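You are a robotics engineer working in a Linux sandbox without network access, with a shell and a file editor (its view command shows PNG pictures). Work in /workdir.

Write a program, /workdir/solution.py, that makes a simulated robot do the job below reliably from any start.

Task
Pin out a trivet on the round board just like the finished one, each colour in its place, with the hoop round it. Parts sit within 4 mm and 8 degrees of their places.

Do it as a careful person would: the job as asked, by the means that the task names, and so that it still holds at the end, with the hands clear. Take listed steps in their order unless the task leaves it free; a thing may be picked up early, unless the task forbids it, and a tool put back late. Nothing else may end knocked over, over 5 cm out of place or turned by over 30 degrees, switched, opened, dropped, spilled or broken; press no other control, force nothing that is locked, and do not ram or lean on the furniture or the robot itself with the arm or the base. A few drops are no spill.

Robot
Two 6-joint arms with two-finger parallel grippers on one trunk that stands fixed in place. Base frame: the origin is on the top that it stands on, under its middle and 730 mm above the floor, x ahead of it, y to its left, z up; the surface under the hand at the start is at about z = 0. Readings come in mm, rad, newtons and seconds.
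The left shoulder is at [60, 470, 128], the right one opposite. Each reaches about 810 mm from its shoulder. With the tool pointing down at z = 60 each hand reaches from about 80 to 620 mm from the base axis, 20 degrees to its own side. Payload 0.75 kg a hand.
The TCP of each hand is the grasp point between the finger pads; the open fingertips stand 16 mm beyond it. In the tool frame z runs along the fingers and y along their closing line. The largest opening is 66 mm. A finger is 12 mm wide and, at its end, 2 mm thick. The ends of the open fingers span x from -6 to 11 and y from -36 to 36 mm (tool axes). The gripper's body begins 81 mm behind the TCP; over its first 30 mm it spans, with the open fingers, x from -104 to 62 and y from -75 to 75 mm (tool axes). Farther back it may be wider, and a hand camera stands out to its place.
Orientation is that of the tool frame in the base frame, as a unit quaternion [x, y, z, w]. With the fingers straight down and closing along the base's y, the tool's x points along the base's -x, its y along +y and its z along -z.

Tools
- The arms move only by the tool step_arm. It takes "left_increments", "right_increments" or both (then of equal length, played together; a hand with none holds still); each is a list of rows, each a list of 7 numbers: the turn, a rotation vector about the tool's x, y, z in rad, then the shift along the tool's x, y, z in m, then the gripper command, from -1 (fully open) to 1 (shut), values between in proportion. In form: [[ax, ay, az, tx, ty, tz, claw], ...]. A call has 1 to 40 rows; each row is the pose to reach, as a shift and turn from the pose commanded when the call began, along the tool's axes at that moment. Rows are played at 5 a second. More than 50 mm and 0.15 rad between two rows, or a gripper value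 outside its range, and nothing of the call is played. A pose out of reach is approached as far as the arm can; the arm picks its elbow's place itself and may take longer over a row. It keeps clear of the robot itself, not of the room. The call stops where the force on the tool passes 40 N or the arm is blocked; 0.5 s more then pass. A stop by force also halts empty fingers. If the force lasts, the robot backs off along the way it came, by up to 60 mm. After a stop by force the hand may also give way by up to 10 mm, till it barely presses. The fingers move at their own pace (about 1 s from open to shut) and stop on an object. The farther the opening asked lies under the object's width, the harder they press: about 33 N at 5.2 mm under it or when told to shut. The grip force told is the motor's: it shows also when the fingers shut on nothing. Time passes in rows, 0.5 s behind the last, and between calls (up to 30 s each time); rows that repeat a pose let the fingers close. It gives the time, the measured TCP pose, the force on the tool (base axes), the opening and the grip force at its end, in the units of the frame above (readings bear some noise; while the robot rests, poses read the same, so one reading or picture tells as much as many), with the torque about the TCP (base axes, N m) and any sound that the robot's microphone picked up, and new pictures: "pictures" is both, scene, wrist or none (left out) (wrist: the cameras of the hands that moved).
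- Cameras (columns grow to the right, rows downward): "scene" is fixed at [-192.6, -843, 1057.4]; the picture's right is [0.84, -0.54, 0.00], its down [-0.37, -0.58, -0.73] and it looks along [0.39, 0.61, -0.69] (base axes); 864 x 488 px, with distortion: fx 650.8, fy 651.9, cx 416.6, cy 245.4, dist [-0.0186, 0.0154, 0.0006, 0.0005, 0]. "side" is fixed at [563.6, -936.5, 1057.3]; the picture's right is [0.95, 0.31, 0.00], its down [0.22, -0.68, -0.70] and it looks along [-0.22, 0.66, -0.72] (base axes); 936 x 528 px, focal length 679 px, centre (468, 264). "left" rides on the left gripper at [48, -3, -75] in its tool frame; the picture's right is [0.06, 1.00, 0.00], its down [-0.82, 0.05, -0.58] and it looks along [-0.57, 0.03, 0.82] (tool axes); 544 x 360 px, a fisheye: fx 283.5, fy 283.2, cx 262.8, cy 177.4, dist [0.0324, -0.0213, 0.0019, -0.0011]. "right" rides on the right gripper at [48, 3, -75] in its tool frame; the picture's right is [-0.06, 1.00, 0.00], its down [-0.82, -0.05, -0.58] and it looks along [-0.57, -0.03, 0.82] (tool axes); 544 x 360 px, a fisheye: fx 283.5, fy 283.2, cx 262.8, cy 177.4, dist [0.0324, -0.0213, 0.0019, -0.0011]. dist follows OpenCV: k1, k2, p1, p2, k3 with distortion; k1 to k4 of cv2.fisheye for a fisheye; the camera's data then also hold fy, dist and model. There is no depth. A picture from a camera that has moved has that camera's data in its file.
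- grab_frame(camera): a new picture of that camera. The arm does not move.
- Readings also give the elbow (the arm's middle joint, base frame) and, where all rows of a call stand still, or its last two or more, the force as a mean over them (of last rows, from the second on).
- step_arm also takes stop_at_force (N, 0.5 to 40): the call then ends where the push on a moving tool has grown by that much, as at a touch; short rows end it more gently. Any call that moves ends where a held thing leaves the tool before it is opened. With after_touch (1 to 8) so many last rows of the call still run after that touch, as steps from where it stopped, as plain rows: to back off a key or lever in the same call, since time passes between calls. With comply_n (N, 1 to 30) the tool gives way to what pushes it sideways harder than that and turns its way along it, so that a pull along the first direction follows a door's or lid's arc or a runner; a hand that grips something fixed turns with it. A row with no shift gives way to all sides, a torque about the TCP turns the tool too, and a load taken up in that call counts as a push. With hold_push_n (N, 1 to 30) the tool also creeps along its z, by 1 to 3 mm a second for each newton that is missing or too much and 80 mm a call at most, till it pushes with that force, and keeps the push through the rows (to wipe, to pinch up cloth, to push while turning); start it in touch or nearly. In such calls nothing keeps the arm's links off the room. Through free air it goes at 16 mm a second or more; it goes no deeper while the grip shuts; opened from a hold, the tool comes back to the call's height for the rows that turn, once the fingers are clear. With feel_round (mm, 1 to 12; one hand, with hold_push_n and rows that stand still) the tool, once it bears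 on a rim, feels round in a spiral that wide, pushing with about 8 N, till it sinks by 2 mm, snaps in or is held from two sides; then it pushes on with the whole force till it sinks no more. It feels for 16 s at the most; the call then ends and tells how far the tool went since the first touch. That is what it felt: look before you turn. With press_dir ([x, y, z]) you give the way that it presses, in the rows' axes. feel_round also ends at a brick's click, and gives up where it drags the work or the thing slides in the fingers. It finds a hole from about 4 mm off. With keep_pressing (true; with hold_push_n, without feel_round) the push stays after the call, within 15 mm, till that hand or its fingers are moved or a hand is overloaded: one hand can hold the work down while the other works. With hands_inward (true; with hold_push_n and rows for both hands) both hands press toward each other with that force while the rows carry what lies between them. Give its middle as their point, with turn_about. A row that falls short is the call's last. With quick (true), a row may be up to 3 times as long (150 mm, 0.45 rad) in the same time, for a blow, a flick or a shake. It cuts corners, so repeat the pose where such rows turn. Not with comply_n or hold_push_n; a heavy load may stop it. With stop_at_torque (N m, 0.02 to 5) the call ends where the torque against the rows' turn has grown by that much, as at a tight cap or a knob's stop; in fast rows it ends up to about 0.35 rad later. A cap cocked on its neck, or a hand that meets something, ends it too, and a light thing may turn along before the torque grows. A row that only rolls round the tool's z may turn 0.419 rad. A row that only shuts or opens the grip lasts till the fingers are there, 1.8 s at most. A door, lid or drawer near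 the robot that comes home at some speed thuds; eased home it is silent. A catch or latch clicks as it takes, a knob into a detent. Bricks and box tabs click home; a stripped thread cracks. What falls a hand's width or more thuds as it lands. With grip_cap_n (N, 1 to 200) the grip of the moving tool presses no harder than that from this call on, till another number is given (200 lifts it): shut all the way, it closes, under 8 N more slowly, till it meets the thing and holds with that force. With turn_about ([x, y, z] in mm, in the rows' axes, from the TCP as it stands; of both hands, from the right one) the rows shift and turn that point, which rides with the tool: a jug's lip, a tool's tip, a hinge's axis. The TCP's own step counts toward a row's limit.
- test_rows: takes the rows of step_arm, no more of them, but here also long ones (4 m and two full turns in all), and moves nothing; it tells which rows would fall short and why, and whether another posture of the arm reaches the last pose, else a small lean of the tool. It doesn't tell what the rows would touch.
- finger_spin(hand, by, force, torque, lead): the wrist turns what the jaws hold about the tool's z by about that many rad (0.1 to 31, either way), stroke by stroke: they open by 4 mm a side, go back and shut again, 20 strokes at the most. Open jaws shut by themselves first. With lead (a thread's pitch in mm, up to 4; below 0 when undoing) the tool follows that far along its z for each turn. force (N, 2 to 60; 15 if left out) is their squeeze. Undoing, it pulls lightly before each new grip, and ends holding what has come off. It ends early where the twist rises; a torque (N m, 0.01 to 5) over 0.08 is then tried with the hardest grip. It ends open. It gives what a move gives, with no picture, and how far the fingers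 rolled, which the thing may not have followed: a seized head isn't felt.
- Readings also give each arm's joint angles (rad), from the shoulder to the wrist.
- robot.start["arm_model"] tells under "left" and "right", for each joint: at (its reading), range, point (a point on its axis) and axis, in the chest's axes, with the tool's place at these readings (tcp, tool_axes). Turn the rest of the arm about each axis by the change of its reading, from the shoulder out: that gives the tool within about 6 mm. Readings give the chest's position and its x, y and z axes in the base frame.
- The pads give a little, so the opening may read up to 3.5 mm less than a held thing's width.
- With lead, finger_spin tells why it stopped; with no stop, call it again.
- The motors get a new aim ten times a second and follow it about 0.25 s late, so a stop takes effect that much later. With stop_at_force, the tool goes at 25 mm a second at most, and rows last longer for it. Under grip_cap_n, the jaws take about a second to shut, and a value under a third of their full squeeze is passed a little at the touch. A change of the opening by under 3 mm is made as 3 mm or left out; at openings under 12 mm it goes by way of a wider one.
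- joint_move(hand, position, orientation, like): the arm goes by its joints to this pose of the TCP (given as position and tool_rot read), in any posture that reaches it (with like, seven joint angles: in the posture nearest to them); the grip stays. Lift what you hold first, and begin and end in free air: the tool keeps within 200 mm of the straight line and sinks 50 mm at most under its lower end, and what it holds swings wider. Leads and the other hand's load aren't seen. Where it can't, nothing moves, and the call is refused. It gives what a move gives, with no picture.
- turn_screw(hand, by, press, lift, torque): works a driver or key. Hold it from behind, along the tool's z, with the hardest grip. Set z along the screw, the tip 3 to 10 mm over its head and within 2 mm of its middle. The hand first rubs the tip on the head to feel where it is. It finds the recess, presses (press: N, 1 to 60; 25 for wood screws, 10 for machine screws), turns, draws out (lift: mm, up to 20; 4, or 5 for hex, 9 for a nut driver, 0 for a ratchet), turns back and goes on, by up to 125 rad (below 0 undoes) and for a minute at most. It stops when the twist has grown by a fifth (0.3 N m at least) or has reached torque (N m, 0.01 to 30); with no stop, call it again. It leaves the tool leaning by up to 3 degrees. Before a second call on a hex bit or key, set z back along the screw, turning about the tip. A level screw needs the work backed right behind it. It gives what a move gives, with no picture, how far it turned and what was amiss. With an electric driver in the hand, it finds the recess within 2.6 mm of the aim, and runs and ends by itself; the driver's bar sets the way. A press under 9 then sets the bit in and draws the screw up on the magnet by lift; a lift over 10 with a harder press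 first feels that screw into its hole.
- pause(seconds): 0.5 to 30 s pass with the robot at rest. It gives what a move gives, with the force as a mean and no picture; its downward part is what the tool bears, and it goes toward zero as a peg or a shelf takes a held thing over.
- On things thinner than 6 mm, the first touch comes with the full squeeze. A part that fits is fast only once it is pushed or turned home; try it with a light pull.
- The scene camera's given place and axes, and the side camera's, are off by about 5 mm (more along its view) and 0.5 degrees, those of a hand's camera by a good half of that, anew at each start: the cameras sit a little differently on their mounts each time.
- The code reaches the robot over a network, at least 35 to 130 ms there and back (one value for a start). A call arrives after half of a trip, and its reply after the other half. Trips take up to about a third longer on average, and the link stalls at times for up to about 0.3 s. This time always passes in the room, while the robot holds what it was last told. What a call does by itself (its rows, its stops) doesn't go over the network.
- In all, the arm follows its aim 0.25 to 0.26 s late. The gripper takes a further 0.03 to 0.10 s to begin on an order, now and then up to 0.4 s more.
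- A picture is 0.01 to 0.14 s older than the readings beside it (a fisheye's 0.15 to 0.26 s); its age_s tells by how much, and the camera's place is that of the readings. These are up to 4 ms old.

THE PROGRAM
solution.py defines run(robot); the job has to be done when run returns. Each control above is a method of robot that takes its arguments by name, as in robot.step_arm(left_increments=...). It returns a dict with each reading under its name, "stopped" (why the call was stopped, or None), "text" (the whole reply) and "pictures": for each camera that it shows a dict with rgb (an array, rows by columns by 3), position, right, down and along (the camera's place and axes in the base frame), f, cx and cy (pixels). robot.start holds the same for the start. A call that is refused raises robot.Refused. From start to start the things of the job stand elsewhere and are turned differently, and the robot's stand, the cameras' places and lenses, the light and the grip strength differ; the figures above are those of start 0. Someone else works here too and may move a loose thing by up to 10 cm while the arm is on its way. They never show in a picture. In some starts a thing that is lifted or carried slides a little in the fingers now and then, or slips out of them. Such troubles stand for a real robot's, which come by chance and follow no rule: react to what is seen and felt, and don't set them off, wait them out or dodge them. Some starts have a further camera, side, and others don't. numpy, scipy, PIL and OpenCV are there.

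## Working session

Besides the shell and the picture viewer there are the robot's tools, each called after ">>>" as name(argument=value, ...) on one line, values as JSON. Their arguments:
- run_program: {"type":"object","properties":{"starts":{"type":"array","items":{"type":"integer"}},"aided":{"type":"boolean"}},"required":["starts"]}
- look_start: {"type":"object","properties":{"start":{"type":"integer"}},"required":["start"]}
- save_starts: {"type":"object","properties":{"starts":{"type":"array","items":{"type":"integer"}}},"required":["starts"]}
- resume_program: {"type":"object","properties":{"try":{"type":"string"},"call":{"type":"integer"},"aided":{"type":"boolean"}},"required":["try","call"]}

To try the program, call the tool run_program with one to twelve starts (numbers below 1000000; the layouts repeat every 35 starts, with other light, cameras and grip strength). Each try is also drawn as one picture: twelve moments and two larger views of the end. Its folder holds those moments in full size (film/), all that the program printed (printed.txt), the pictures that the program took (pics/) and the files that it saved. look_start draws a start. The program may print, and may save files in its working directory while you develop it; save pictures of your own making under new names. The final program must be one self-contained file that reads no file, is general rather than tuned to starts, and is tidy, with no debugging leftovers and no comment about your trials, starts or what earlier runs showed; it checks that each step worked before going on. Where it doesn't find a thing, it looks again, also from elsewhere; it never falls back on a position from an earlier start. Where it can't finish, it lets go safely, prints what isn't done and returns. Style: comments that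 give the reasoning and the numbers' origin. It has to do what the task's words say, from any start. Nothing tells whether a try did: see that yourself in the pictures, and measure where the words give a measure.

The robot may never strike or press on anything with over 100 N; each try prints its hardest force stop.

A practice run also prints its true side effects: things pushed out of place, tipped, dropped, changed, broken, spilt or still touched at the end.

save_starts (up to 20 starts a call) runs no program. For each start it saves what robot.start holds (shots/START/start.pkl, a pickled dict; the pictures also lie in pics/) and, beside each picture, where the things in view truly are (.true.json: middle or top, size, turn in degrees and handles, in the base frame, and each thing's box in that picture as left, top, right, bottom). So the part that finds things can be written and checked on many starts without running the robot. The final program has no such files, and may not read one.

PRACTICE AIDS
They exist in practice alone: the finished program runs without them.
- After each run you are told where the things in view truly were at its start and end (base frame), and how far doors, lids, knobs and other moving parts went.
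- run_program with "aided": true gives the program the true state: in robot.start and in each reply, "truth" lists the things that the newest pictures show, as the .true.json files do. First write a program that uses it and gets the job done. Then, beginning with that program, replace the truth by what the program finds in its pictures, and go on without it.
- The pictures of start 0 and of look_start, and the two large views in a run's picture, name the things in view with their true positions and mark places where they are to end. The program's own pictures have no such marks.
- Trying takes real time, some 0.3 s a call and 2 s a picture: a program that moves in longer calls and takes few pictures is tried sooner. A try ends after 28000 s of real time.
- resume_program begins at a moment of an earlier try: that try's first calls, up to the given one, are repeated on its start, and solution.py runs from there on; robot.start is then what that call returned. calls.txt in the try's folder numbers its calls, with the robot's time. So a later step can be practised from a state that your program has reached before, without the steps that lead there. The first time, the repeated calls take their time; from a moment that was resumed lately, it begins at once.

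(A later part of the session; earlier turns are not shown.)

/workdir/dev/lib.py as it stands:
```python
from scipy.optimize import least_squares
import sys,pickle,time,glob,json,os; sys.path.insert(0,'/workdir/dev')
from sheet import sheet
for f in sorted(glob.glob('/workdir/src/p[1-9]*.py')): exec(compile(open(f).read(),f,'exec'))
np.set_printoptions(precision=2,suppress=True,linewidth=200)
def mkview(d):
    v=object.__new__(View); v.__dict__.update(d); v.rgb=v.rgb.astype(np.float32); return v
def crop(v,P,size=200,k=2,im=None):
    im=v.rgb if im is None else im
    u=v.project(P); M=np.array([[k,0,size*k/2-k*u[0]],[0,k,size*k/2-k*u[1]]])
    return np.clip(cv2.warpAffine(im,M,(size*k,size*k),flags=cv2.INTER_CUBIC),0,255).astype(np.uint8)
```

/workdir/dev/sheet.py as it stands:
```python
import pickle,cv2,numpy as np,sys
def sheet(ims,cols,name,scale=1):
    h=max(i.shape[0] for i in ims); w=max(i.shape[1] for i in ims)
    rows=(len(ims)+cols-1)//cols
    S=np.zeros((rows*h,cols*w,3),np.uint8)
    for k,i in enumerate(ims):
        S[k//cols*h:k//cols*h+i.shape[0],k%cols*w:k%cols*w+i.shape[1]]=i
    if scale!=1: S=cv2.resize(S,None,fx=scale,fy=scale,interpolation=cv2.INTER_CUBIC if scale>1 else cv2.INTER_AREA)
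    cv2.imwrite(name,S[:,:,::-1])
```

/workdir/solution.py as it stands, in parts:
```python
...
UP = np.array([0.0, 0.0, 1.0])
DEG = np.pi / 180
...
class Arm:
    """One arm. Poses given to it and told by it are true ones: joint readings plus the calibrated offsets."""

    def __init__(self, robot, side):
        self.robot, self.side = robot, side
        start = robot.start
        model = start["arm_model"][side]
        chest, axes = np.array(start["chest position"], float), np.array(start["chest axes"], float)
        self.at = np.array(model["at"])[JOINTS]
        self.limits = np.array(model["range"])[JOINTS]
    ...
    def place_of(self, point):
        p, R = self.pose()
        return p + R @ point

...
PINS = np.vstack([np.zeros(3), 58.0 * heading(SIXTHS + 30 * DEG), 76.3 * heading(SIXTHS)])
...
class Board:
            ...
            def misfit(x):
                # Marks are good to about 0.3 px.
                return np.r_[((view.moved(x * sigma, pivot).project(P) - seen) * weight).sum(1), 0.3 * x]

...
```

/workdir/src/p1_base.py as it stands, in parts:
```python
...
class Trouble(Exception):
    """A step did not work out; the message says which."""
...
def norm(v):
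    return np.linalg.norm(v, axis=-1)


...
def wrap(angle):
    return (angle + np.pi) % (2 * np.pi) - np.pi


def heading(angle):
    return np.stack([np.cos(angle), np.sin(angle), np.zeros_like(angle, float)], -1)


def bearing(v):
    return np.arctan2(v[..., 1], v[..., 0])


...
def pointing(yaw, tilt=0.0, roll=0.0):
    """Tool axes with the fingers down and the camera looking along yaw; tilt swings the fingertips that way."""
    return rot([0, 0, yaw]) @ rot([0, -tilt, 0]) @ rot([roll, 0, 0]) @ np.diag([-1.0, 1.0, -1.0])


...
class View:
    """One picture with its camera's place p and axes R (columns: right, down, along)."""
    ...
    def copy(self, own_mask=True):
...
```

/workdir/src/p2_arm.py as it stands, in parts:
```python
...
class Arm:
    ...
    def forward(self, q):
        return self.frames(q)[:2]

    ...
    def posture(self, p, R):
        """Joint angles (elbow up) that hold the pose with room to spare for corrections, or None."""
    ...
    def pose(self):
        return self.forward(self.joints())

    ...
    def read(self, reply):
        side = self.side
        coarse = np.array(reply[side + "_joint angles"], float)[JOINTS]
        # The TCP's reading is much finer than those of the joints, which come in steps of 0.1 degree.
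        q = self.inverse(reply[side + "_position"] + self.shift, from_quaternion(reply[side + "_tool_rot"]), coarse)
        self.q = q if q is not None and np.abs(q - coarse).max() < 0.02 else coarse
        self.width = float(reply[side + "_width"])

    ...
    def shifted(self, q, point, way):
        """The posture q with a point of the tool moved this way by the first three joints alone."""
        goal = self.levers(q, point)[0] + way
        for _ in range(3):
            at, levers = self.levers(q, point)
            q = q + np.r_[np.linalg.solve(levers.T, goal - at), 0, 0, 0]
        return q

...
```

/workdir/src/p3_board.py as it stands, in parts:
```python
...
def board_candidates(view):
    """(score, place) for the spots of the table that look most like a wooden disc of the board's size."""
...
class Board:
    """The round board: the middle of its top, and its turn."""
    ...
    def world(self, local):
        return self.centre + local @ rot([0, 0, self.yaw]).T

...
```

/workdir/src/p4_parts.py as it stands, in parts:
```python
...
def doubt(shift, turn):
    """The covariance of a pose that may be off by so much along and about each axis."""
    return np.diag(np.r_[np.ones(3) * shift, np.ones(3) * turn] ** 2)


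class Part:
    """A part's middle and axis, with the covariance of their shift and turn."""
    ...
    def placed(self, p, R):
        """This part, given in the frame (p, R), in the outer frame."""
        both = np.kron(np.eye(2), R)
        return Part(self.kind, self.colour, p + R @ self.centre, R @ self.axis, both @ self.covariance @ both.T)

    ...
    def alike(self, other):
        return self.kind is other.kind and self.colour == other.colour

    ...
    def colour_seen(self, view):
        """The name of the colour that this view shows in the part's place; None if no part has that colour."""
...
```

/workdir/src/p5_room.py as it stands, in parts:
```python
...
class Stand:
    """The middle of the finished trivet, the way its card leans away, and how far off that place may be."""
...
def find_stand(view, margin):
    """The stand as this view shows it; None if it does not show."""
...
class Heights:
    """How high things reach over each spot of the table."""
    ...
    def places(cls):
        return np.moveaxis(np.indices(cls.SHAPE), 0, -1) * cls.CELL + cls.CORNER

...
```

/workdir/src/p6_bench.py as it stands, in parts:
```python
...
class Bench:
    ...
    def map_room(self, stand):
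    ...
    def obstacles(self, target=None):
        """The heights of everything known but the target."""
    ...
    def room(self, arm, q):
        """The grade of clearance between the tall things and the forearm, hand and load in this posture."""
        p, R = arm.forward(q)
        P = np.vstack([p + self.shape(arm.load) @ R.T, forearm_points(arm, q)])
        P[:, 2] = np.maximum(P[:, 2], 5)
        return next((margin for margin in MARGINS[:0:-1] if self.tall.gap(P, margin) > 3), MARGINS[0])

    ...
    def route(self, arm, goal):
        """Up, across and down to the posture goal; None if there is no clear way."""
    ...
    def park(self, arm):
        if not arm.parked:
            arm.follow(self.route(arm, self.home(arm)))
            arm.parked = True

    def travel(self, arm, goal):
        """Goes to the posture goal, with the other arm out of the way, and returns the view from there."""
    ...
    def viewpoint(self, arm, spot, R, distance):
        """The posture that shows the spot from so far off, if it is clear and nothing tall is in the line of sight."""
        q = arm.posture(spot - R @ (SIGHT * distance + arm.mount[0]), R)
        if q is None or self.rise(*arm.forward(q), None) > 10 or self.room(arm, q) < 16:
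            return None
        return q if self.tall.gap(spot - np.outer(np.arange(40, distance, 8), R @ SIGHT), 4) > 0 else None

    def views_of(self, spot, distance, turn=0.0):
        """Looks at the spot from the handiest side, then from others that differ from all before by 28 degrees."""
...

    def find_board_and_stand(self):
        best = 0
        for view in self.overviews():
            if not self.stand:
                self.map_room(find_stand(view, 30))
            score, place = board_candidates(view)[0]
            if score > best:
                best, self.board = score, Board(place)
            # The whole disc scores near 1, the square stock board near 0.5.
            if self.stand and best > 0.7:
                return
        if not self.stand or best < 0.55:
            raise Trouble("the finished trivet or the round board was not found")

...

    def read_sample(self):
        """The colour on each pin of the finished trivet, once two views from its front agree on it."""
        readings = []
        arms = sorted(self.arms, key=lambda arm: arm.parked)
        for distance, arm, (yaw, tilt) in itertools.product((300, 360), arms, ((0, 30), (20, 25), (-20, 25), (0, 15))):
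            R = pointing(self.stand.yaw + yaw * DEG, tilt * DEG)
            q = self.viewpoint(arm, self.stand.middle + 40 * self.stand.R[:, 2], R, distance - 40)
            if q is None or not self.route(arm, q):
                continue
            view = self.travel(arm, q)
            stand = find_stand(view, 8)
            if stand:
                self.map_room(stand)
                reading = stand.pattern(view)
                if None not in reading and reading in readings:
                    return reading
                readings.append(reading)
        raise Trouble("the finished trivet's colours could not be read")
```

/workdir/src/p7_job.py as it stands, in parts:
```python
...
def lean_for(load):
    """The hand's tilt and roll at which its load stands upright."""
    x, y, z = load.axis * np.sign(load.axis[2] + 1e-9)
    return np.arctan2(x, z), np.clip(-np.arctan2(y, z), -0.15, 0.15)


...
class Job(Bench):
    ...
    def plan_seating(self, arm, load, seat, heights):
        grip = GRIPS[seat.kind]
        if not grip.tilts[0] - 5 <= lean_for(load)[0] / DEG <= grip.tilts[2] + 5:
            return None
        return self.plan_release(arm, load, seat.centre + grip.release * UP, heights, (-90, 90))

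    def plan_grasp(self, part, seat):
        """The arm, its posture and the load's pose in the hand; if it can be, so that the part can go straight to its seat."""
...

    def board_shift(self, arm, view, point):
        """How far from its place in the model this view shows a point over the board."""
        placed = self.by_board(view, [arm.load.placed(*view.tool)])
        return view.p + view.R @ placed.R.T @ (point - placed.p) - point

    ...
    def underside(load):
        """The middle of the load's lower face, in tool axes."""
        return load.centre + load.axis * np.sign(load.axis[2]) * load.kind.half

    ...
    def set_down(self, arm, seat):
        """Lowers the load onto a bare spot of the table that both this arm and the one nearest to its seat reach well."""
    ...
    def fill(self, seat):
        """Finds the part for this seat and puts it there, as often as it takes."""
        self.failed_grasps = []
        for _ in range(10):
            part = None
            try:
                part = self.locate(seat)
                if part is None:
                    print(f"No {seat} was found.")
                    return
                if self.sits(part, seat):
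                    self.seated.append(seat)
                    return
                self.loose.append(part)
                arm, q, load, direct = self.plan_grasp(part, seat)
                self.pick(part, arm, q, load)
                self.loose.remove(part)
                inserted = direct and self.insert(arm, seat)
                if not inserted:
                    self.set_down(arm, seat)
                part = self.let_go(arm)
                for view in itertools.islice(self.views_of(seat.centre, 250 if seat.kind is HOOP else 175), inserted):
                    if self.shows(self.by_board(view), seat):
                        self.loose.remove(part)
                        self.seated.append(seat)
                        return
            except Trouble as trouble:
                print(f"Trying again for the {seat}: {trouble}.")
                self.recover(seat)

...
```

```bash
cd /workdir; cat > dev/plan_test.py <<'E'
exec(open('dev/lib.py').read())
class FR:
    class Refused(Exception): pass
def setup(n):
    r=FR(); r.start=pickle.load(open(f'shots/{n}/start.pkl','rb'))
    T=[]
    for f in glob.glob(f'shots/{n}/pics/*.true.json'):
        for x in json.load(open(f))['things']:
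            if not any(y['name']==x['name'] and norm(np.array(x['centre'])-y['centre'])<6 for y in T): T.append(x)
    j=Job(r); j.rows=0; j.det=0
    for a in j.arms:
        def follow(path,look=False,a=a):
            if path is None: raise Trouble('no route')
            j.rows+=len(path); a.q=path[-1].copy()
        a.follow=follow
    views=[View(r.start['pictures'][c]) for c in('scene','side') if c in r.start['pictures']]
    b=max([board_candidates(v)[0] for v in views],key=lambda s:s[0])[1]
    j.board=Board([min((230,280,330),key=lambda x:abs(x-b[0])),40,18])
    st=[x for x in T if 'finished' in x['name']]
    stand=None
    for v in views: stand=stand or find_stand(v,30)
    if stand is None and st:
        yaw=(st[0]['yaw']+90)*DEG; stand=Stand(np.array(st[0]['centre'])*[1,1,0]-27*heading(yaw)+106*UP,yaw,30)
    j.map_room(stand)
    P=Heights.places(); sh=j.board.centre[0]-280
    j.wood[:]=0
    j.wood[(abs(P[...,0]-200)<17)&(P[...,1]<-85)&(P[...,1]>-360)]=1
    ros=[x for x in T if 'rosette' in x['name'] and x['centre'][1]>0]
    for x in T:
        if x['centre'][1]<-590: continue
        k=ROSETTE if 'rosette' in x['name'] else BEAD if 'bead' in x['name'] else HOOP if 'hoop' in x['name'] else None
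        if k:
            c=np.array(x['centre'],float)
            if k is not ROSETTE: c[2]-=.5
            j.loose.append(Part(k,x['name'].split()[0],c,UP*np.cos(x['tilt']*DEG)+heading(x['yaw']*DEG)*np.sin(x['tilt']*DEG)))
    return j
def one(n):
    t0=time.time(); j=setup(n); out=[]
    if j.stand is None: print(n,'no stand'); return
    for a in j.arms: j.park(a)
    cal=[]
    for arm in j.arms:
        k=0; outward=-np.sign(arm.shoulder[1])
        for yaw,tilt,roll,d in CALIBRATION_VIEWS:
            R=pointing(bearing(j.board.centre-arm.shoulder)-outward*yaw*DEG,tilt*DEG,roll*DEG); q=arm.posture(j.board.centre-R@SIGHT*d,R)
            if q is None or j.room(arm,q)<16 or not j.route(arm,q): continue
            j.travel(arm,q); k+=1
        cal.append(k)
    ns=0
    for distance,arm,(yaw,tilt) in itertools.product((300,360),j.arms,((0,30),(20,25),(-20,25),(0,15))):
        q=j.viewpoint(arm,j.stand.middle+40*j.stand.R[:,2],pointing(j.stand.yaw+yaw*DEG,tilt*DEG),distance-40)
        ns+= q is not None and bool(j.route(arm,q))
    j.map_room(Stand(j.stand.middle,j.stand.yaw,8))
    sv=sum(len(list(itertools.islice(j.views_of(np.array([x,y,0.]),330),1))) for y in (-400,-220,-40,150,340) for x in (70,270,470))
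    names=dict(s='striped',b='black',c='cream',r='red',g='green')
    j.seats=[Part(k,names[c],p+k.half*UP) for k,c,p in zip(KINDS,'sbcrbcrcgcgcg',j.board.world(PINS))]+[Part(HOOP,'striped',j.board.centre+7.5*UP)]
    for seat in j.seats:
        for attempt in range(3):
            H=[p for p in j.loose if p.alike(seat)]
            if not H: out.append('-'); j.seated.append(seat); break
            part=min(H,key=lambda p:norm(p.centre-seat.centre))
            try:
                nv=len(list(itertools.islice(j.views_of(part.centre,300 if part.kind is HOOP else 175),3)))
                t=time.time(); arm,q,load,direct=j.plan_grasp(part,seat); t=time.time()-t
                pad=load.centre*[1,0,1]; j.travel(arm,arm.shifted(q,pad,HOVER*UP)); arm.q=arm.shifted(q,pad,14*UP); arm.load=load; j.loose.remove(part)
                R=arm.forward(q)[1]; turn=wrap(bearing(np.cross(R[:,1],UP))-bearing(part.centre-arm.shoulder))/DEG
                s=f"{arm.side[0]}{lean_for(load)[0]/DEG:.0f}"+(f"/{turn:.0f}" if abs(turn)>100 else '')+('' if nv==3 else f'v{nv}')+(f'({t:.0f}s)' if t>3 else '')
                if direct:
                    c,q=j.plan_seating(arm,load,seat,j.obstacles()); j.travel(arm,arm.shifted(q,j.underside(load),24*UP)); arm.load=None; j.seated.append(seat); out.append(s+('!' if c>2.5 else '')); break
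                arm.nudge=arm.settle=lambda *a:None; j.check_load=lambda *a:None
                j.set_down(arm,seat); p=load.placed(*arm.pose()); p.centre[2]=p.kind.half; p.axis=UP; j.loose.append(p); arm.load=None
                out.append(s+f'>[{part.centre[0]:.0f},{part.centre[1]:.0f}>{p.centre[0]:.0f},{p.centre[1]:.0f}]')
            except Trouble as e:
                out.append(f'FAIL({e} {part.centre})')
                for a in j.arms: a.load=None
                break
    for a in j.arms: j.park(a)
    print(n,int(j.board.centre[0]),cal,ns,sv,' '.join(out),f'rows {j.rows} {time.time()-t0:.0f}s',flush=True)
if __name__=='__main__':
    for n in map(int,sys.argv[1:]): one(n)
E
export OMP_NUM_THREADS=1 OPENBLAS_NUM_THREADS=1; (timeout 550 python dev/plan_test.py 0 1 2 3 4 5 > /tmp/a.txt 2>&1 &  timeout 550 python dev/plan_test.py 17 20 23 12 6 7 > /tmp/b.txt 2>&1; wait); cat /tmp/a.txt /tmp/b.txt
```

```text
Traceback (most recent call last):
  File "/workdir/dev/plan_test.py", line 80, in <module>
    for n in map(int,sys.argv[1:]): one(n)
                                    ~~~^^^
  File "/workdir/dev/plan_test.py", line 64, in one
    t=time.time(); arm,q,load,direct=j.plan_grasp(part,seat); t=time.time()-t
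                                     ~~~~~~~~~~~~^^^^^^^^^^^
  File "/workdir/src/p7_job.py", line 88, in plan_grasp
    axes = [(0, part.axis), (0, -part.axis)] + [(8, UP)] * (part.kind is BEAD and part.tilt() > 20 * DEG)
                                               ~~~~~~~~~~^~~~~~~~~~~~~~~~~~~~~~~~~~~~~~~~~~~~~~~~~~~~~~~~
TypeError: can't multiply sequence by non-int of type 'numpy.bool'
Traceback (most recent call last):
  File "/workdir/dev/plan_test.py", line 80, in <module>
    for n in map(int,sys.argv[1:]): one(n)
                                    ~~~^^^
  File "/workdir/dev/plan_test.py", line 64, in one
    t=time.time(); arm,q,load,direct=j.plan_grasp(part,seat); t=time.time()-t
                                     ~~~~~~~~~~~~^^^^^^^^^^^
  File "/workdir/src/p7_job.py", line 88, in plan_grasp
    axes = [(0, part.axis), (0, -part.axis)] + [(8, UP)] * (part.kind is BEAD and part.tilt() > 20 * DEG)
                                               ~~~~~~~~~~^~~~~~~~~~~~~~~~~~~~~~~~~~~~~~~~~~~~~~~~~~~~~~~~
TypeError: can't multiply sequence by non-int of type 'numpy.bool'
```

```bash
cd /workdir; cat > dev/sub.py <<'E'
def sub(f,a,b,n=1):
    f='/workdir/'+f; s=open(f).read(); assert s.count(a)==n,(f,a,s.count(a)); open(f,'w').write(s.replace(a,b))
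E
python - <<'E'
exec(open('/workdir/dev/sub.py').read())
sub('src/p7_job.py',"[(0, part.axis), (0, -part.axis)] + [(8, UP)] * (part.kind is BEAD and part.tilt() > 20 * DEG)","[(0, part.axis), (0, -part.axis)] + ([(8, UP)] if part.kind is BEAD and part.tilt() > 20 * DEG else [])")
sub('src/p7_job.py',"175), inserted):","175), int(inserted)):")
E
export OMP_NUM_THREADS=1 OPENBLAS_NUM_THREADS=1; (timeout 550 python dev/plan_test.py 0 1 2 3 4 5 > /tmp/a.txt 2>&1 &  timeout 550 python dev/plan_test.py 17 20 23 12 6 7 > /tmp/b.txt 2>&1; wait); cat /tmp/a.txt /tmp/b.txt
```

```text
0 280 [7, 6] 4 15 l6 l6 l6 l6 l6 l6 l6 l-0 r18 r-24/155 r-0 r-0 r-0 r-0 rows 2154 11s
1 280 [7, 6] 8 15 l6 l6 l6 l6 l6 l6 l6 l-0 l12 r12 r-6 r-0 r-12 r-0 rows 2347 9s
2 280 [7, 6] 6 14 l6 l6 l6 l6 l6 l6 l6 l-0 l-0 l-12 r-0 r-0 r-0 r-0 rows 1861 7s
3 280 [7, 6] 6 15 l6 l6 l6 l6 l6 l6 l6 l6 l-0 l-0 r-0 r-0 r-0 r-0 rows 2045 7s
4 280 [7, 6] 4 15 l6 l6 l6 l6 l6 l6 l6 l-6 l-0 r12 r-0 r-0 r-0 r-0 rows 2029 8s
5 280 [7, 6] 4 15 l6 l6 l6 l6 l6 l6 l6 r6 l-0 l-0 r-0 r-0 r-0 r-0 rows 2013 7s
17 330 [8, 6] 4 15 l6 l6 l6 l6 l6 l6 l6 r12 l-0 l-0 r-6 r-0 r-0 r-0 rows 2062 7s
20 280 [7, 6] 6 15 l6 l6 l6 l6 l6 l6 l6 r6 l-0 r12 l-18 r-0 r-0 r-0 rows 1970 9s
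23 280 [7, 6] 8 15 l6 l6 l6 l6 l6 l6 l6 r6 l12 r12 r-0 r-3>[179,-371>260,-120] r-0 r-0 r-0 rows 2130 11s
12 280 [7, 6] 6 15 l6 l6 l6 l6 l6 l6 l6 l-0 l-0 l-24 r-0 r-0 r-0 r-0 rows 2265 8s
6 280 [7, 6] 4 15 l6 l6 l6 l6 l6 l6 l6 l-0 l6 r12 l-18 r-0 r-0 r-0 rows 2151 9s
7 280 [7, 6] 7 14 l6 l6 l6 l6 l6 l6 l6 l-0 l6 l-0 r-0 r-0 r-0 r-0 rows 1979 7s
```

```bash
cd /workdir; cat > dev/trace.py <<'E'


# ======== development tracer (not part of the final program) ========
import pickle,time,traceback
np.set_printoptions(precision=1,suppress=True,linewidth=200)
class Tap:
    def __init__(s,robot): s._r=robot; s.start=robot.start; s.Refused=robot.Refused; s.log=[('start',{},robot.start)]; s.truth=robot.start.get('truth'); s.t=0
    def __getattr__(s,n):
        f=getattr(s._r,n)
        def call(**kw):
            try: r=f(**kw)
            except s.Refused as e: s.log.append((n,kw,{'refused':str(e)})); raise
            s.log.append((n,kw,r)); s.t=r.get('time_s',s.t)
            if r.get('pictures'): s.truth=r.get('truth')
            if r.get('stopped') or any('reach' in k for k in r): T('   STOP',r.get('stopped'),[(k,r[k]) for k in r if 'reach' in k])
            return r
        return call
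_tap=None; _out=None
def T(*a): print(f'{len(_tap.log)-1:4d} {_tap.t:6.0f}',*a,file=_out,flush=True)
def _true(part,c=None):
    c=part.centre if c is None else c
    xs=[x for x in (_tap.truth or []) if part.kind.name in x['name'] and norm(np.array(x['centre'])-c)<45]
    if not xs: return ''
    x=min(xs,key=lambda x:norm(np.array(x['centre'])-c)); return f"[true {x['name'].split()[0]} {x['centre']} t{x['tilt']}]"
def _d(p): return f'{p} {p.centre} t{p.tilt()/DEG:.0f} m{p.match:.2f} {_true(p)}' if p else 'None'
def _wrap(cls,name,after,before=None):
    f=cls.__dict__[name]; static=isinstance(f,staticmethod); f=f.__func__ if static else f
    def g(*a,**k):
        pre=before(*a,**k) if before else None
        r=f(*a,**k); after(r,pre,*a,**k); return r
    setattr(cls,name,staticmethod(g) if static else g)
_wrap(Bench,'find_board_and_stand',lambda r,_,s:T('board',s.board.centre,'stand',s.stand.middle,f'{s.stand.yaw/DEG:.0f}'))
_wrap(Bench,'calibrate',lambda r,_,s,a:T('cal',a.side,len(a.sights),s.board.centre,f'{s.board.yaw/DEG:.1f}',a.offsets/DEG,a.shift,f'chi {np.sqrt(np.mean([x.misfit(a,s.board)**2 for x in a.sights])):.2f}'))
_wrap(Bench,'read_sample',lambda r,_,s:T('sample',''.join(c[0] for c in r),s.stand.middle,f'{s.stand.yaw/DEG:.0f}'))
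_wrap(Bench,'notice',lambda r,_,s,v:T('   notice',' '.join(f'{p.colour[0]}{p.kind.name[0].upper()}{p.centre.round().astype(int).tolist()}{p.match:.2f}'.replace(' ','')+('' if _tap.truth is None or p.colour in _true(p) else '?FALSE') for p in r)))
_wrap(Bench,'inspect',lambda r,_,s,h:T('  inspect',h.centre,'->',_d(r)))
_wrap(Job,'fill',lambda r,_,s,seat:T('DONE' if seat in s.seated else 'FAILED',seat,_true(seat)),lambda s,seat:T('FILL',seat,seat.centre))
_wrap(Job,'plan_grasp',lambda r,_,s,p,seat:T('  grasp',r[0].side,'hold',r[2].centre,f'tilt {lean_for(r[2])[0]/DEG:.0f} turn {wrap(bearing(np.cross(r[0].forward(r[1])[1][:,1],UP))-bearing(p.centre-r[0].shoulder))/DEG:.0f}','direct' if r[3] else 'INDIRECT'))
_wrap(Job,'check_load',lambda r,old,s,a,v,*k:T('   load',a.load.centre,np.array(lean_for(a.load))/DEG,f'm{a.load.match:.2f} sw{a.load.swell:.1f} w{a.width:.1f}','same' if old is a.load else 'new','at',a.load.placed(*a.pose()).centre,f't{a.load.placed(*a.pose()).tilt()/DEG:.0f}',_true(a.load,a.load.placed(*a.pose()).centre)),lambda s,a,*k:a.load)
_wrap(Job,'board_shift',lambda r,_,s,a,v,p:T('   shift',r))
_wrap(Arm,'settle',lambda r,n,a,p,g,*k:T('   settle',r,len(_tap.log)-n,a.place_of(p)-g),lambda *a:len(_tap.log))
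_wrap(Job,'insert',lambda r,_,s,a,seat:T('  insert',r))
_wrap(Job,'set_down',lambda r,_,s,a,seat:T('  SETDOWN',a.place_of(a.load.centre)))
_wrap(Job,'recover',lambda r,_,s,seat:None,lambda s,seat:T('  TROUBLE',traceback.format_exc().strip().split('\n')[-1]))
def _shows(r,_,s,v,seat):
    p=seat.fit(v,doubt([1,1,1.5],.07),(5,3,2)); T('   shows' if r else '   NOSHOW',seat,p.centre-seat.centre,f't{p.tilt()/DEG:.0f} m{p.match:.2f} s{p.seen:.2f}',p.colour_seen(v),_true(p))
_wrap(Job,'shows',_shows)
_run=run
def run(robot):
    global _tap,_out
    _tap=Tap(robot); _out=open(TRACE if 'TRACE' in globals() else 'trace.txt','w'); t=time.time(); c=time.process_time()
    try: _run(_tap)
    except Exception: T(traceback.format_exc()); raise
    finally:
        T(f'END real {time.time()-t:.0f}s cpu {time.process_time()-c:.0f}s pictures',sum(bool(l[2].get('pictures')) for l in _tap.log))
        if 'TRACE' not in globals(): pickle.dump((_tap.log,[]),open('log.pkl','wb'))
E
cat > dev/mk.sh <<'E'
#!/bin/sh
cd /workdir; if [ "$1" = final ]; then cat src/p[1-9]*.py > solution.py; else cat src/p[1-9]*.py dev/trace.py > solution.py; fi; python -m py_compile solution.py && wc -l solution.py
E
chmod +x dev/mk.sh; dev/mk.sh
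```

```text
1795 solution.py
```

>>> run_program(starts=[0,20], aided=true)

```text
start 0: the program ran to its end; ended at 96 s after 24 calls; force stops 0; side effects: none; picture: runs/010_start0/film.png
truly, at the start (base frame, mm): striped rosette middle [398.0, 344.0, 25.0], turned 90.0 degrees; cream rosette middle [222.0, 344.0, 25.0], turned 90.0 degrees; red rosette middle [222.0, 256.0, 25.0], turned 90.0 degrees; black rosette middle [310.0, 388.0, 25.0], turned 90.0 degrees; cream rosette middle [398.0, 256.0, 25.0], turned 99.0 degrees; red rosette middle [310.0, 300.0, 25.0], turned 90.0 degrees; black rosette middle [310.0, 212.0, 25.0], turned 90.0 degrees; green bead middle [132.0, -230.0, 8.0], turned -6.0 degrees; cream bead middle [144.0, -56.0, 8.0], turned -158.0 degrees; green bead middle [274.0, -117.0, 8.0], turned 129.0 degrees; cream bead middle [14.0, -81.0, 8.0], turned -123.0 degrees; green bead middle [256.0, -270.0, 8.0], turned 85.0 degrees; cream bead middle [91.0, -231.0, 8.0], turned 117.0 degrees; striped border hoop middle [481.0, -249.0, 8.0], turned -158.0 degrees; finished trivet middle [568.0, 86.0, 114.0], turned -84.0 degrees
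truly, at the end (base frame, mm): striped rosette middle [398.0, 344.0, 25.0], turned 90.0 degrees; cream rosette middle [222.0, 344.0, 25.0], turned 90.0 degrees; red rosette middle [222.0, 256.0, 25.0], turned 90.0 degrees; black rosette middle [310.0, 388.0, 25.0], turned 90.0 degrees; cream rosette middle [398.0, 256.0, 25.0], turned 99.0 degrees; red rosette middle [310.0, 300.0, 25.0], turned 90.0 degrees; black rosette middle [310.0, 212.0, 25.0], turned 90.0 degrees; green bead middle [132.0, -230.0, 8.0], turned -6.0 degrees; cream bead middle [144.0, -56.0, 8.0], turned -158.0 degrees; green bead middle [274.0, -117.0, 8.0], turned 129.0 degrees; cream bead middle [14.0, -81.0, 8.0], turned -123.0 degrees; green bead middle [256.0, -270.0, 8.0], turned 85.0 degrees; cream bead middle [91.0, -231.0, 8.0], turned 117.0 degrees; striped border hoop middle [481.0, -249.0, 8.0], turned -158.0 degrees; black lantern band middle [165.0, -715.0, 15.0], turned -90.0 degrees; narrow openwork band middle [340.0, -720.0, 15.0], turned -90.0 degrees
Stopping: the finished trivet's colours could not be read.
Not done: no part has been placed.

start 20: the program ran to its end; ended at 5834 s after 1517 calls; force stops 0; side effects: none; picture: runs/010_start20/film.png
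truly, at the start (base frame, mm): striped rosette middle [399.0, 344.0, 25.0], turned 87.0 degrees; cream rosette middle [222.0, 344.0, 25.0], turned 90.0 degrees; red rosette middle [222.0, 256.0, 25.0], turned 90.0 degrees; black rosette middle [310.0, 388.0, 25.0], turned 90.0 degrees; cream rosette middle [398.0, 256.0, 25.0], turned 90.0 degrees; red rosette middle [310.0, 300.0, 25.0], turned 90.0 degrees; black rosette middle [310.0, 212.0, 25.0], turned 90.0 degrees; green bead middle [91.0, -9.0, 8.0], turned -131.0 degrees; cream bead middle [105.0, -299.0, 8.0], turned 56.0 degrees; green bead middle [174.0, -51.0, 8.0], turned 51.0 degrees; cream bead middle [208.0, -308.0, 18.0], turned 162.0 degrees; green bead middle [250.0, -390.0, 8.0], turned 53.0 degrees; cream bead middle [315.0, -127.0, 8.0], turned -110.0 degrees; striped border hoop middle [400.0, -287.0, 8.0], turned -14.0 degrees; narrow openwork band middle [340.0, -720.0, 15.0], turned -90.0 degrees; black lantern band middle [165.0, -715.0, 15.0], turned -90.0 degrees
truly, at the end (base frame, mm): striped rosette middle [280.0, 40.0, 21.0], turned 72.0 degrees; cream rosette middle [280.0, -17.0, 21.0], turned 87.0 degrees; red rosette middle [231.0, 69.0, 21.0], turned 70.0 degrees; black rosette middle [230.0, 12.0, 21.0], turned 8.0 degrees; cream rosette middle [280.0, 97.0, 21.0], turned 76.0 degrees; red rosette middle [330.0, 11.0, 21.0], turned 49.0 degrees; black rosette middle [330.0, 68.0, 21.0], turned 100.0 degrees; green bead middle [205.0, 40.0, 26.0], turned 120.0 degrees; cream bead middle [105.0, -299.0, 8.0], turned 56.0 degrees; green bead middle [318.0, -25.0, 26.0], turned 54.0 degrees; cream bead middle [149.0, -7.0, 8.0], turned 176.0 degrees; green bead middle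 [378.0, 146.0, 8.0], turned -34.0 degrees; cream bead middle [242.0, 106.0, 26.0], turned -85.0 degrees; striped border hoop middle [280.0, 42.0, 26.0], turned 40.0 degrees; narrow openwork band middle [340.0, -720.0, 15.0], turned -90.0 degrees; black lantern band middle [165.0, -715.0, 15.0], turned -90.0 degrees
 can get at the cream bead.
Trying again for the cream bead: no hand can get at the cream bead.
Trying again for the cream bead: no hand can get at the cream bead.
Trying again for the cream bead: no hand can get at the cream bead.
Trying again for the cream bead: the cream bead is no longer where it was.
Trying again for the cream bead: the fingers did not get down round the cream bead.
Trying again for the cream bead: the cream bead is no longer where it was.
Trying again for the cream bead: the cream bead is no longer where it was.
Trying again for the cream bead: the cream bead is not in the fingers.
Trying again for the cream bead: no hand can get at the cream bead.
Trying again for the cream bead: no hand can get at the cream bead.
Trying again for the cream bead: no hand can get at the cream bead.
Trying again for the cream bead: the cream bead is no longer where it was.
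Trying again for the cream bead: the cream bead is no longer where it was.
Trying again for the cream bead: the cream bead is no longer where it was.
Trying again for the cream bead: the cream bead is no longer where it was.
Trying again for the cream bead: the cream bead is no longer where it was.
Trying again for the cream bead: the cream bead is no longer where it was.
Trying again for the cream bead: the fingers did not get down round the cream bead.
Trying again for the cream bead: no hand can get at the cream bead.
Trying again for the cream bead: no hand can get at the cream bead.
Trying again for the cream bead: no hand can get at the cream bead.
Trying again for the cream bead: no hand can get at the cream bead.
Trying again for the cream bead: no hand can get at the cream bead.
Trying again for the green bead: the fingers did not get down round the green bead.
Trying again for the cream bead: no hand can get at the cream bead.
Trying again for the cream bead: no hand can get at the cream bead.
Trying again for the cream bead: no hand can get at the cream bead.
Trying again for the cream bead: no hand can get at the cream bead.
Trying again for the cream bead: no hand can get at the cream bead.
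Trying again for the cream bead: no hand can get at the cream bead.
Trying again for the cream bead: no hand can get at the cream bead.
Trying again for the cream bead: no hand can get at the cream bead.
Trying again for the cream bead: no hand can get at the cream bead.
Trying again for the cream bead: no hand can get at the cream bead.
Not done: cream bead, green bead, cream bead.
```

```bash
cd /workdir; cat runs/010_start0/trace.txt; head -75 runs/010_start20/trace.txt | cut -c1-220; tail -1 runs/010_start20/trace.txt
```

```text
   3     10 board [275.  45.  18.] stand [536.7  87.  114. ] 9
  10     35 cal left 7 [276.6  34.3  18. ] -0.9 [ 0.  -0.5  0.4  3.3 -1.7 -0.6] [ 0.  -0.   0.5] chi 0.48
  18     69 cal right 7 [283.3  36.2  18. ] -0.1 [ 1.8  0.4 -0.1 -6.2 -0.2 -1.2] [-0.4  1.3  0.1] chi 0.96
  24     96 END real 64s cpu 3s pictures 20
   3      5 board [275.  50.  18.] stand [502.8   7.  105. ] 23
  10     30 cal left 7 [287.6  41.8  18. ] 0.4 [-0.   0.2 -0.2 -1.4 -0.9  1.8] [-0.  -0.  -0.5] chi 0.57
  18     65 cal right 7 [280.3  36.4  18. ] -0.6 [ 0.   0.   0.5 -2.4  1.  -0.4] [0.1 1.6 1.6] chi 0.77
  20     73 sample sbcrbcrcgcgcg [502.8  -2.  106. ] 26
  21     78    notice cB[312,-132,8]0.96 sH[396,-293,7]0.83
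  22     82    notice gB[244,-394,11]0.98 cB[207,-308,12]0.83 sH[396,-293,6]0.90
  24     93    notice cB[103,-301,9]0.98
  25    100    notice cB[103,-301,12]0.98 cB[210,-311,10]0.87 gB[174,-56,11]0.98 gB[92,-14,12]0.96 sH[399,-292,8]0.90
  26    104    notice cB[206,-311,12]0.95 gB[92,-17,11]0.98 cB[314,-132,8]0.98 sH[398,-293,7]0.88
  27    108    notice cB[314,-132,8]0.97 sH[397,-293,7]0.88
  28    111    notice cR[324,-68,0]0.88?FALSE
  29    115    notice gB[174,-55,11]0.97 gB[93,-13,11]0.97 cB[314,-131,11]0.96
  30    119    notice gB[173,-55,11]0.97 gB[91,-13,11]0.96 cB[314,-131,8]0.96
  32    131    notice gB[90,-8,11]0.98 gB[173,-52,11]0.99 bR[317,206,20]0.97 rR[318,296,20]0.98 rR[227,252,21]0.97
  33    134    notice gB[93,-5,12]0.99 bR[314,208,21]0.94 rR[315,297,21]0.96 cR[405,252,21]0.91 rR[225,253,22]0.95 cR[346,354,-13]0.65?FALSE sR[405,341,23]0.81
  34    139    notice cB[315,-128,9]0.97 cR[401,252,22]0.95 bR[368,104,33]0.95?FALSE
  35    142    notice bR[312,207,20]0.92 cR[401,251,22]0.88 sR[403,340,22]0.80 cR[349,116,20]0.75?FALSE
  36    146    notice gB[94,0,14]0.93 bR[314,207,20]0.94 bR[315,385,20]0.92 rR[314,296,21]0.96 cR[404,250,20]0.92 cR[225,342,21]0.83 rR[225,253,22]0.97
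  37    151    notice gB[90,-7,12]1.00 bR[318,385,20]0.97 cR[229,342,20]0.83
  37    151 FILL striped rosette [280.3  36.4  21. ]
  38    157    notice bR[312,207,23]0.86 sR[403,340,23]0.71 rR[328,259,-43]0.65?FALSE
  39    161    notice bR[311,209,23]0.91 sR[402,341,25]0.77 rR[311,295,13]0.73
  39    161   inspect [403.1 340.4  21.9] -> striped rosette [402.2 340.2  24.9] t0 m0.72 [true striped [399.0, 344.0, 25.0] t0]
  39    161   grasp left hold [ 3.   0.  11.5] tilt 6 turn 4 direct
  40    165    settle True 0 [ 0.   0.9 -2.2]
  43    170    settle True 2 [ 0.7 -0.3  0.5]
  44    173    load [ 3.3 -0.  12.1] [7.1 1. ] m0.66 sw-0.6 w54.7 new at [401.9 340.   25.6] t1 [true striped [399.0, 344.0, 25.0] t0]
  46    181    load [ 8.7  0.1 15.5] [-57.6  -0. ] m0.43 sw-0.7 w54.7 new at [278.7  44.4  47.2] t67 [true striped [281.0, 43.0, 50.0] t3]
  46    181   insert False
  46    181   TROUBLE <run_path>.Trouble: there is no room to set the striped rosette down
  49    188    notice gB[93,-9,11]0.97 sR[287,49,31]0.75
  51    204    notice sR[288,54,23]0.80 cR[257,63,25]0.78?FALSE
  51    204   inspect [278.7  44.4  26. ] -> striped rosette [286.   50.1  34. ] t32 m0.76 [true striped [286.0, 54.0, 34.0] t31]
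  51    204   TROUBLE <run_path>.Trouble: no hand can get at the striped rosette
  52    206    notice sR[287,52,30]0.68
  54    222    notice gB[94,-8,11]0.99 gB[175,-49,12]0.98 sR[286,49,32]0.74 sH[398,-294,7]0.88
  54    222   inspect [286.   50.1  34. ] -> striped rosette [285.8  49.9  34.3] t32 m0.75 [true striped [286.0, 54.0, 34.0] t31]
  54    222   TROUBLE <run_path>.Trouble: no hand can get at the striped rosette
  55    225    notice gB[93,-9,11]1.00 gB[175,-50,11]1.00 sR[286,48,31]0.73 sH[398,-294,7]0.88
  57    241    notice sR[285,53,25]0.65 cR[252,61,16]0.83?FALSE
  57    241   inspect [285.8  49.9  34.3] -> striped rosette [286.   50.1  34.2] t32 m0.75 [true striped [286.0, 54.0, 34.0] t31]
  57    241   grasp left hold [ 3.   0.  11.5] tilt 12 turn 114 direct
  61    260    settle False 2 [-0.8  1.3 -3.7]
  65    265    settle True 3 [-0.4  0.2 -0.6]
  66    268    load [ 2.7  0.3 10.9] [12.5 -0.9] m0.72 sw0.0 w54.7 new at [284.6  51.6  33.2] t32 [true striped [285.0, 55.0, 34.0] t31]
  68    278    load [ 2.7  0.3 10.9] [12.5 -0.9] m0.72 sw0.0 w54.7 same at [279.2  36.5  56. ] t2 [true striped [278.0, 40.0, 56.0] t4]
  68    278    shift [ 0.2 -0.3  0.1]
  74    286    settle False 5 [-1.3  1.4 -1.5]
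  75    286    load [ 2.7  0.3 10.9] [12.5 -0.9] m0.72 sw0.0 w54.7 same at [279.2  37.6  42.9] t1 [true striped [279.0, 42.0, 43.0] t3]
  75    286    shift [-0.1 -0.4  0.2]
  77    288    settle True 2 [-0.   0.4 -0.6]
  79    292    settle True 0 [-0.3  0.6  0.4]
  80    292    load [ 4.3  0.3 16.1] [69.4 -1.9] m0.51 sw0.0 w54.7 new at [279.8  36.9  26.6] t57 [true striped [280.0, 41.0, 32.0] t2]
  81    294   insert False
  82    301    load [-9.   0.4 32.6] [65.5 -7.9] m0.50 sw0.0 w54.7 new at [166.4 118.6  28.3] t19 [true striped [163.0, 146.0, 34.0] t36]
  86    307    settle False 3 [-0.2 -0.7 -1.7]
  86    307   SETDOWN [159.8 139.3   2.8]
  89    317    notice bR[314,207,23]0.87 sR[157,163,3]0.75 rR[230,253,17]0.91
  90    321    notice bR[314,209,23]0.90 sR[158,162,4]0.79 rR[226,237,3]0.63
  90    321   inspect [159.8 139.3   3. ] -> striped rosette [158.  162.5   3. ] t0 m0.74 [true striped [157.0, 165.0, 3.0] t0]
  90    321   grasp left hold [ 3.   0.  14.3] tilt 6 turn -24 direct
  92    327    settle True 1 [ 0.5 -0.4 -0.1]
  97    334    settle False 4 [-0.5  2.1  0.2]
  98    337    load [ 0.9  0.  14.6] [6.8 0. ] m0.63 sw-0.0 w54.0 new at [156.3 162.5   3.1] t1 [true striped [156.0, 166.0, 3.0] t0]
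 100    344    load [-0.2 -1.  30.7] [67.6 -0.1] m0.42 sw-0.1 w54.0 new at [280.1  34.7  36.5] t59 [true striped [279.0, 42.0, 52.0] t3]
 100    344   insert False
 101    350    load [-1.2  0.8 32.8] [69.   0.9] m0.55 sw-1.5 w54.0 new at [163.4 142.1  23.6] t22 [true striped [156.0, 158.0, 34.0] t41]
 105    357    settle False 3 [-0.1  0.9 -1.8]
 105    357   SETDOWN [159.9 140.9   2.7]
 108    367    notice bR[315,208,23]0.86 sR[155,151,4]0.75
 109    371    notice bR[314,208,23]0.91 sR[155,151,3]0.77
 109    371   inspect [159.9 140.9   3. ] -> striped rosette [154.9 151.    3. ] t0 m0.73 [true striped [154.0, 154.0, 3.0] t0]
 109    371   grasp left hold [ 3.   0.  14.3] tilt 6 turn -5 direct
 112    378    settle True 2 [-1.4  0.2 -0.6]
 113    380    settle True 0 [ 0.1 -0.4  0.5]
1517   5834 END real 4915s cpu 912s pictures 657
```

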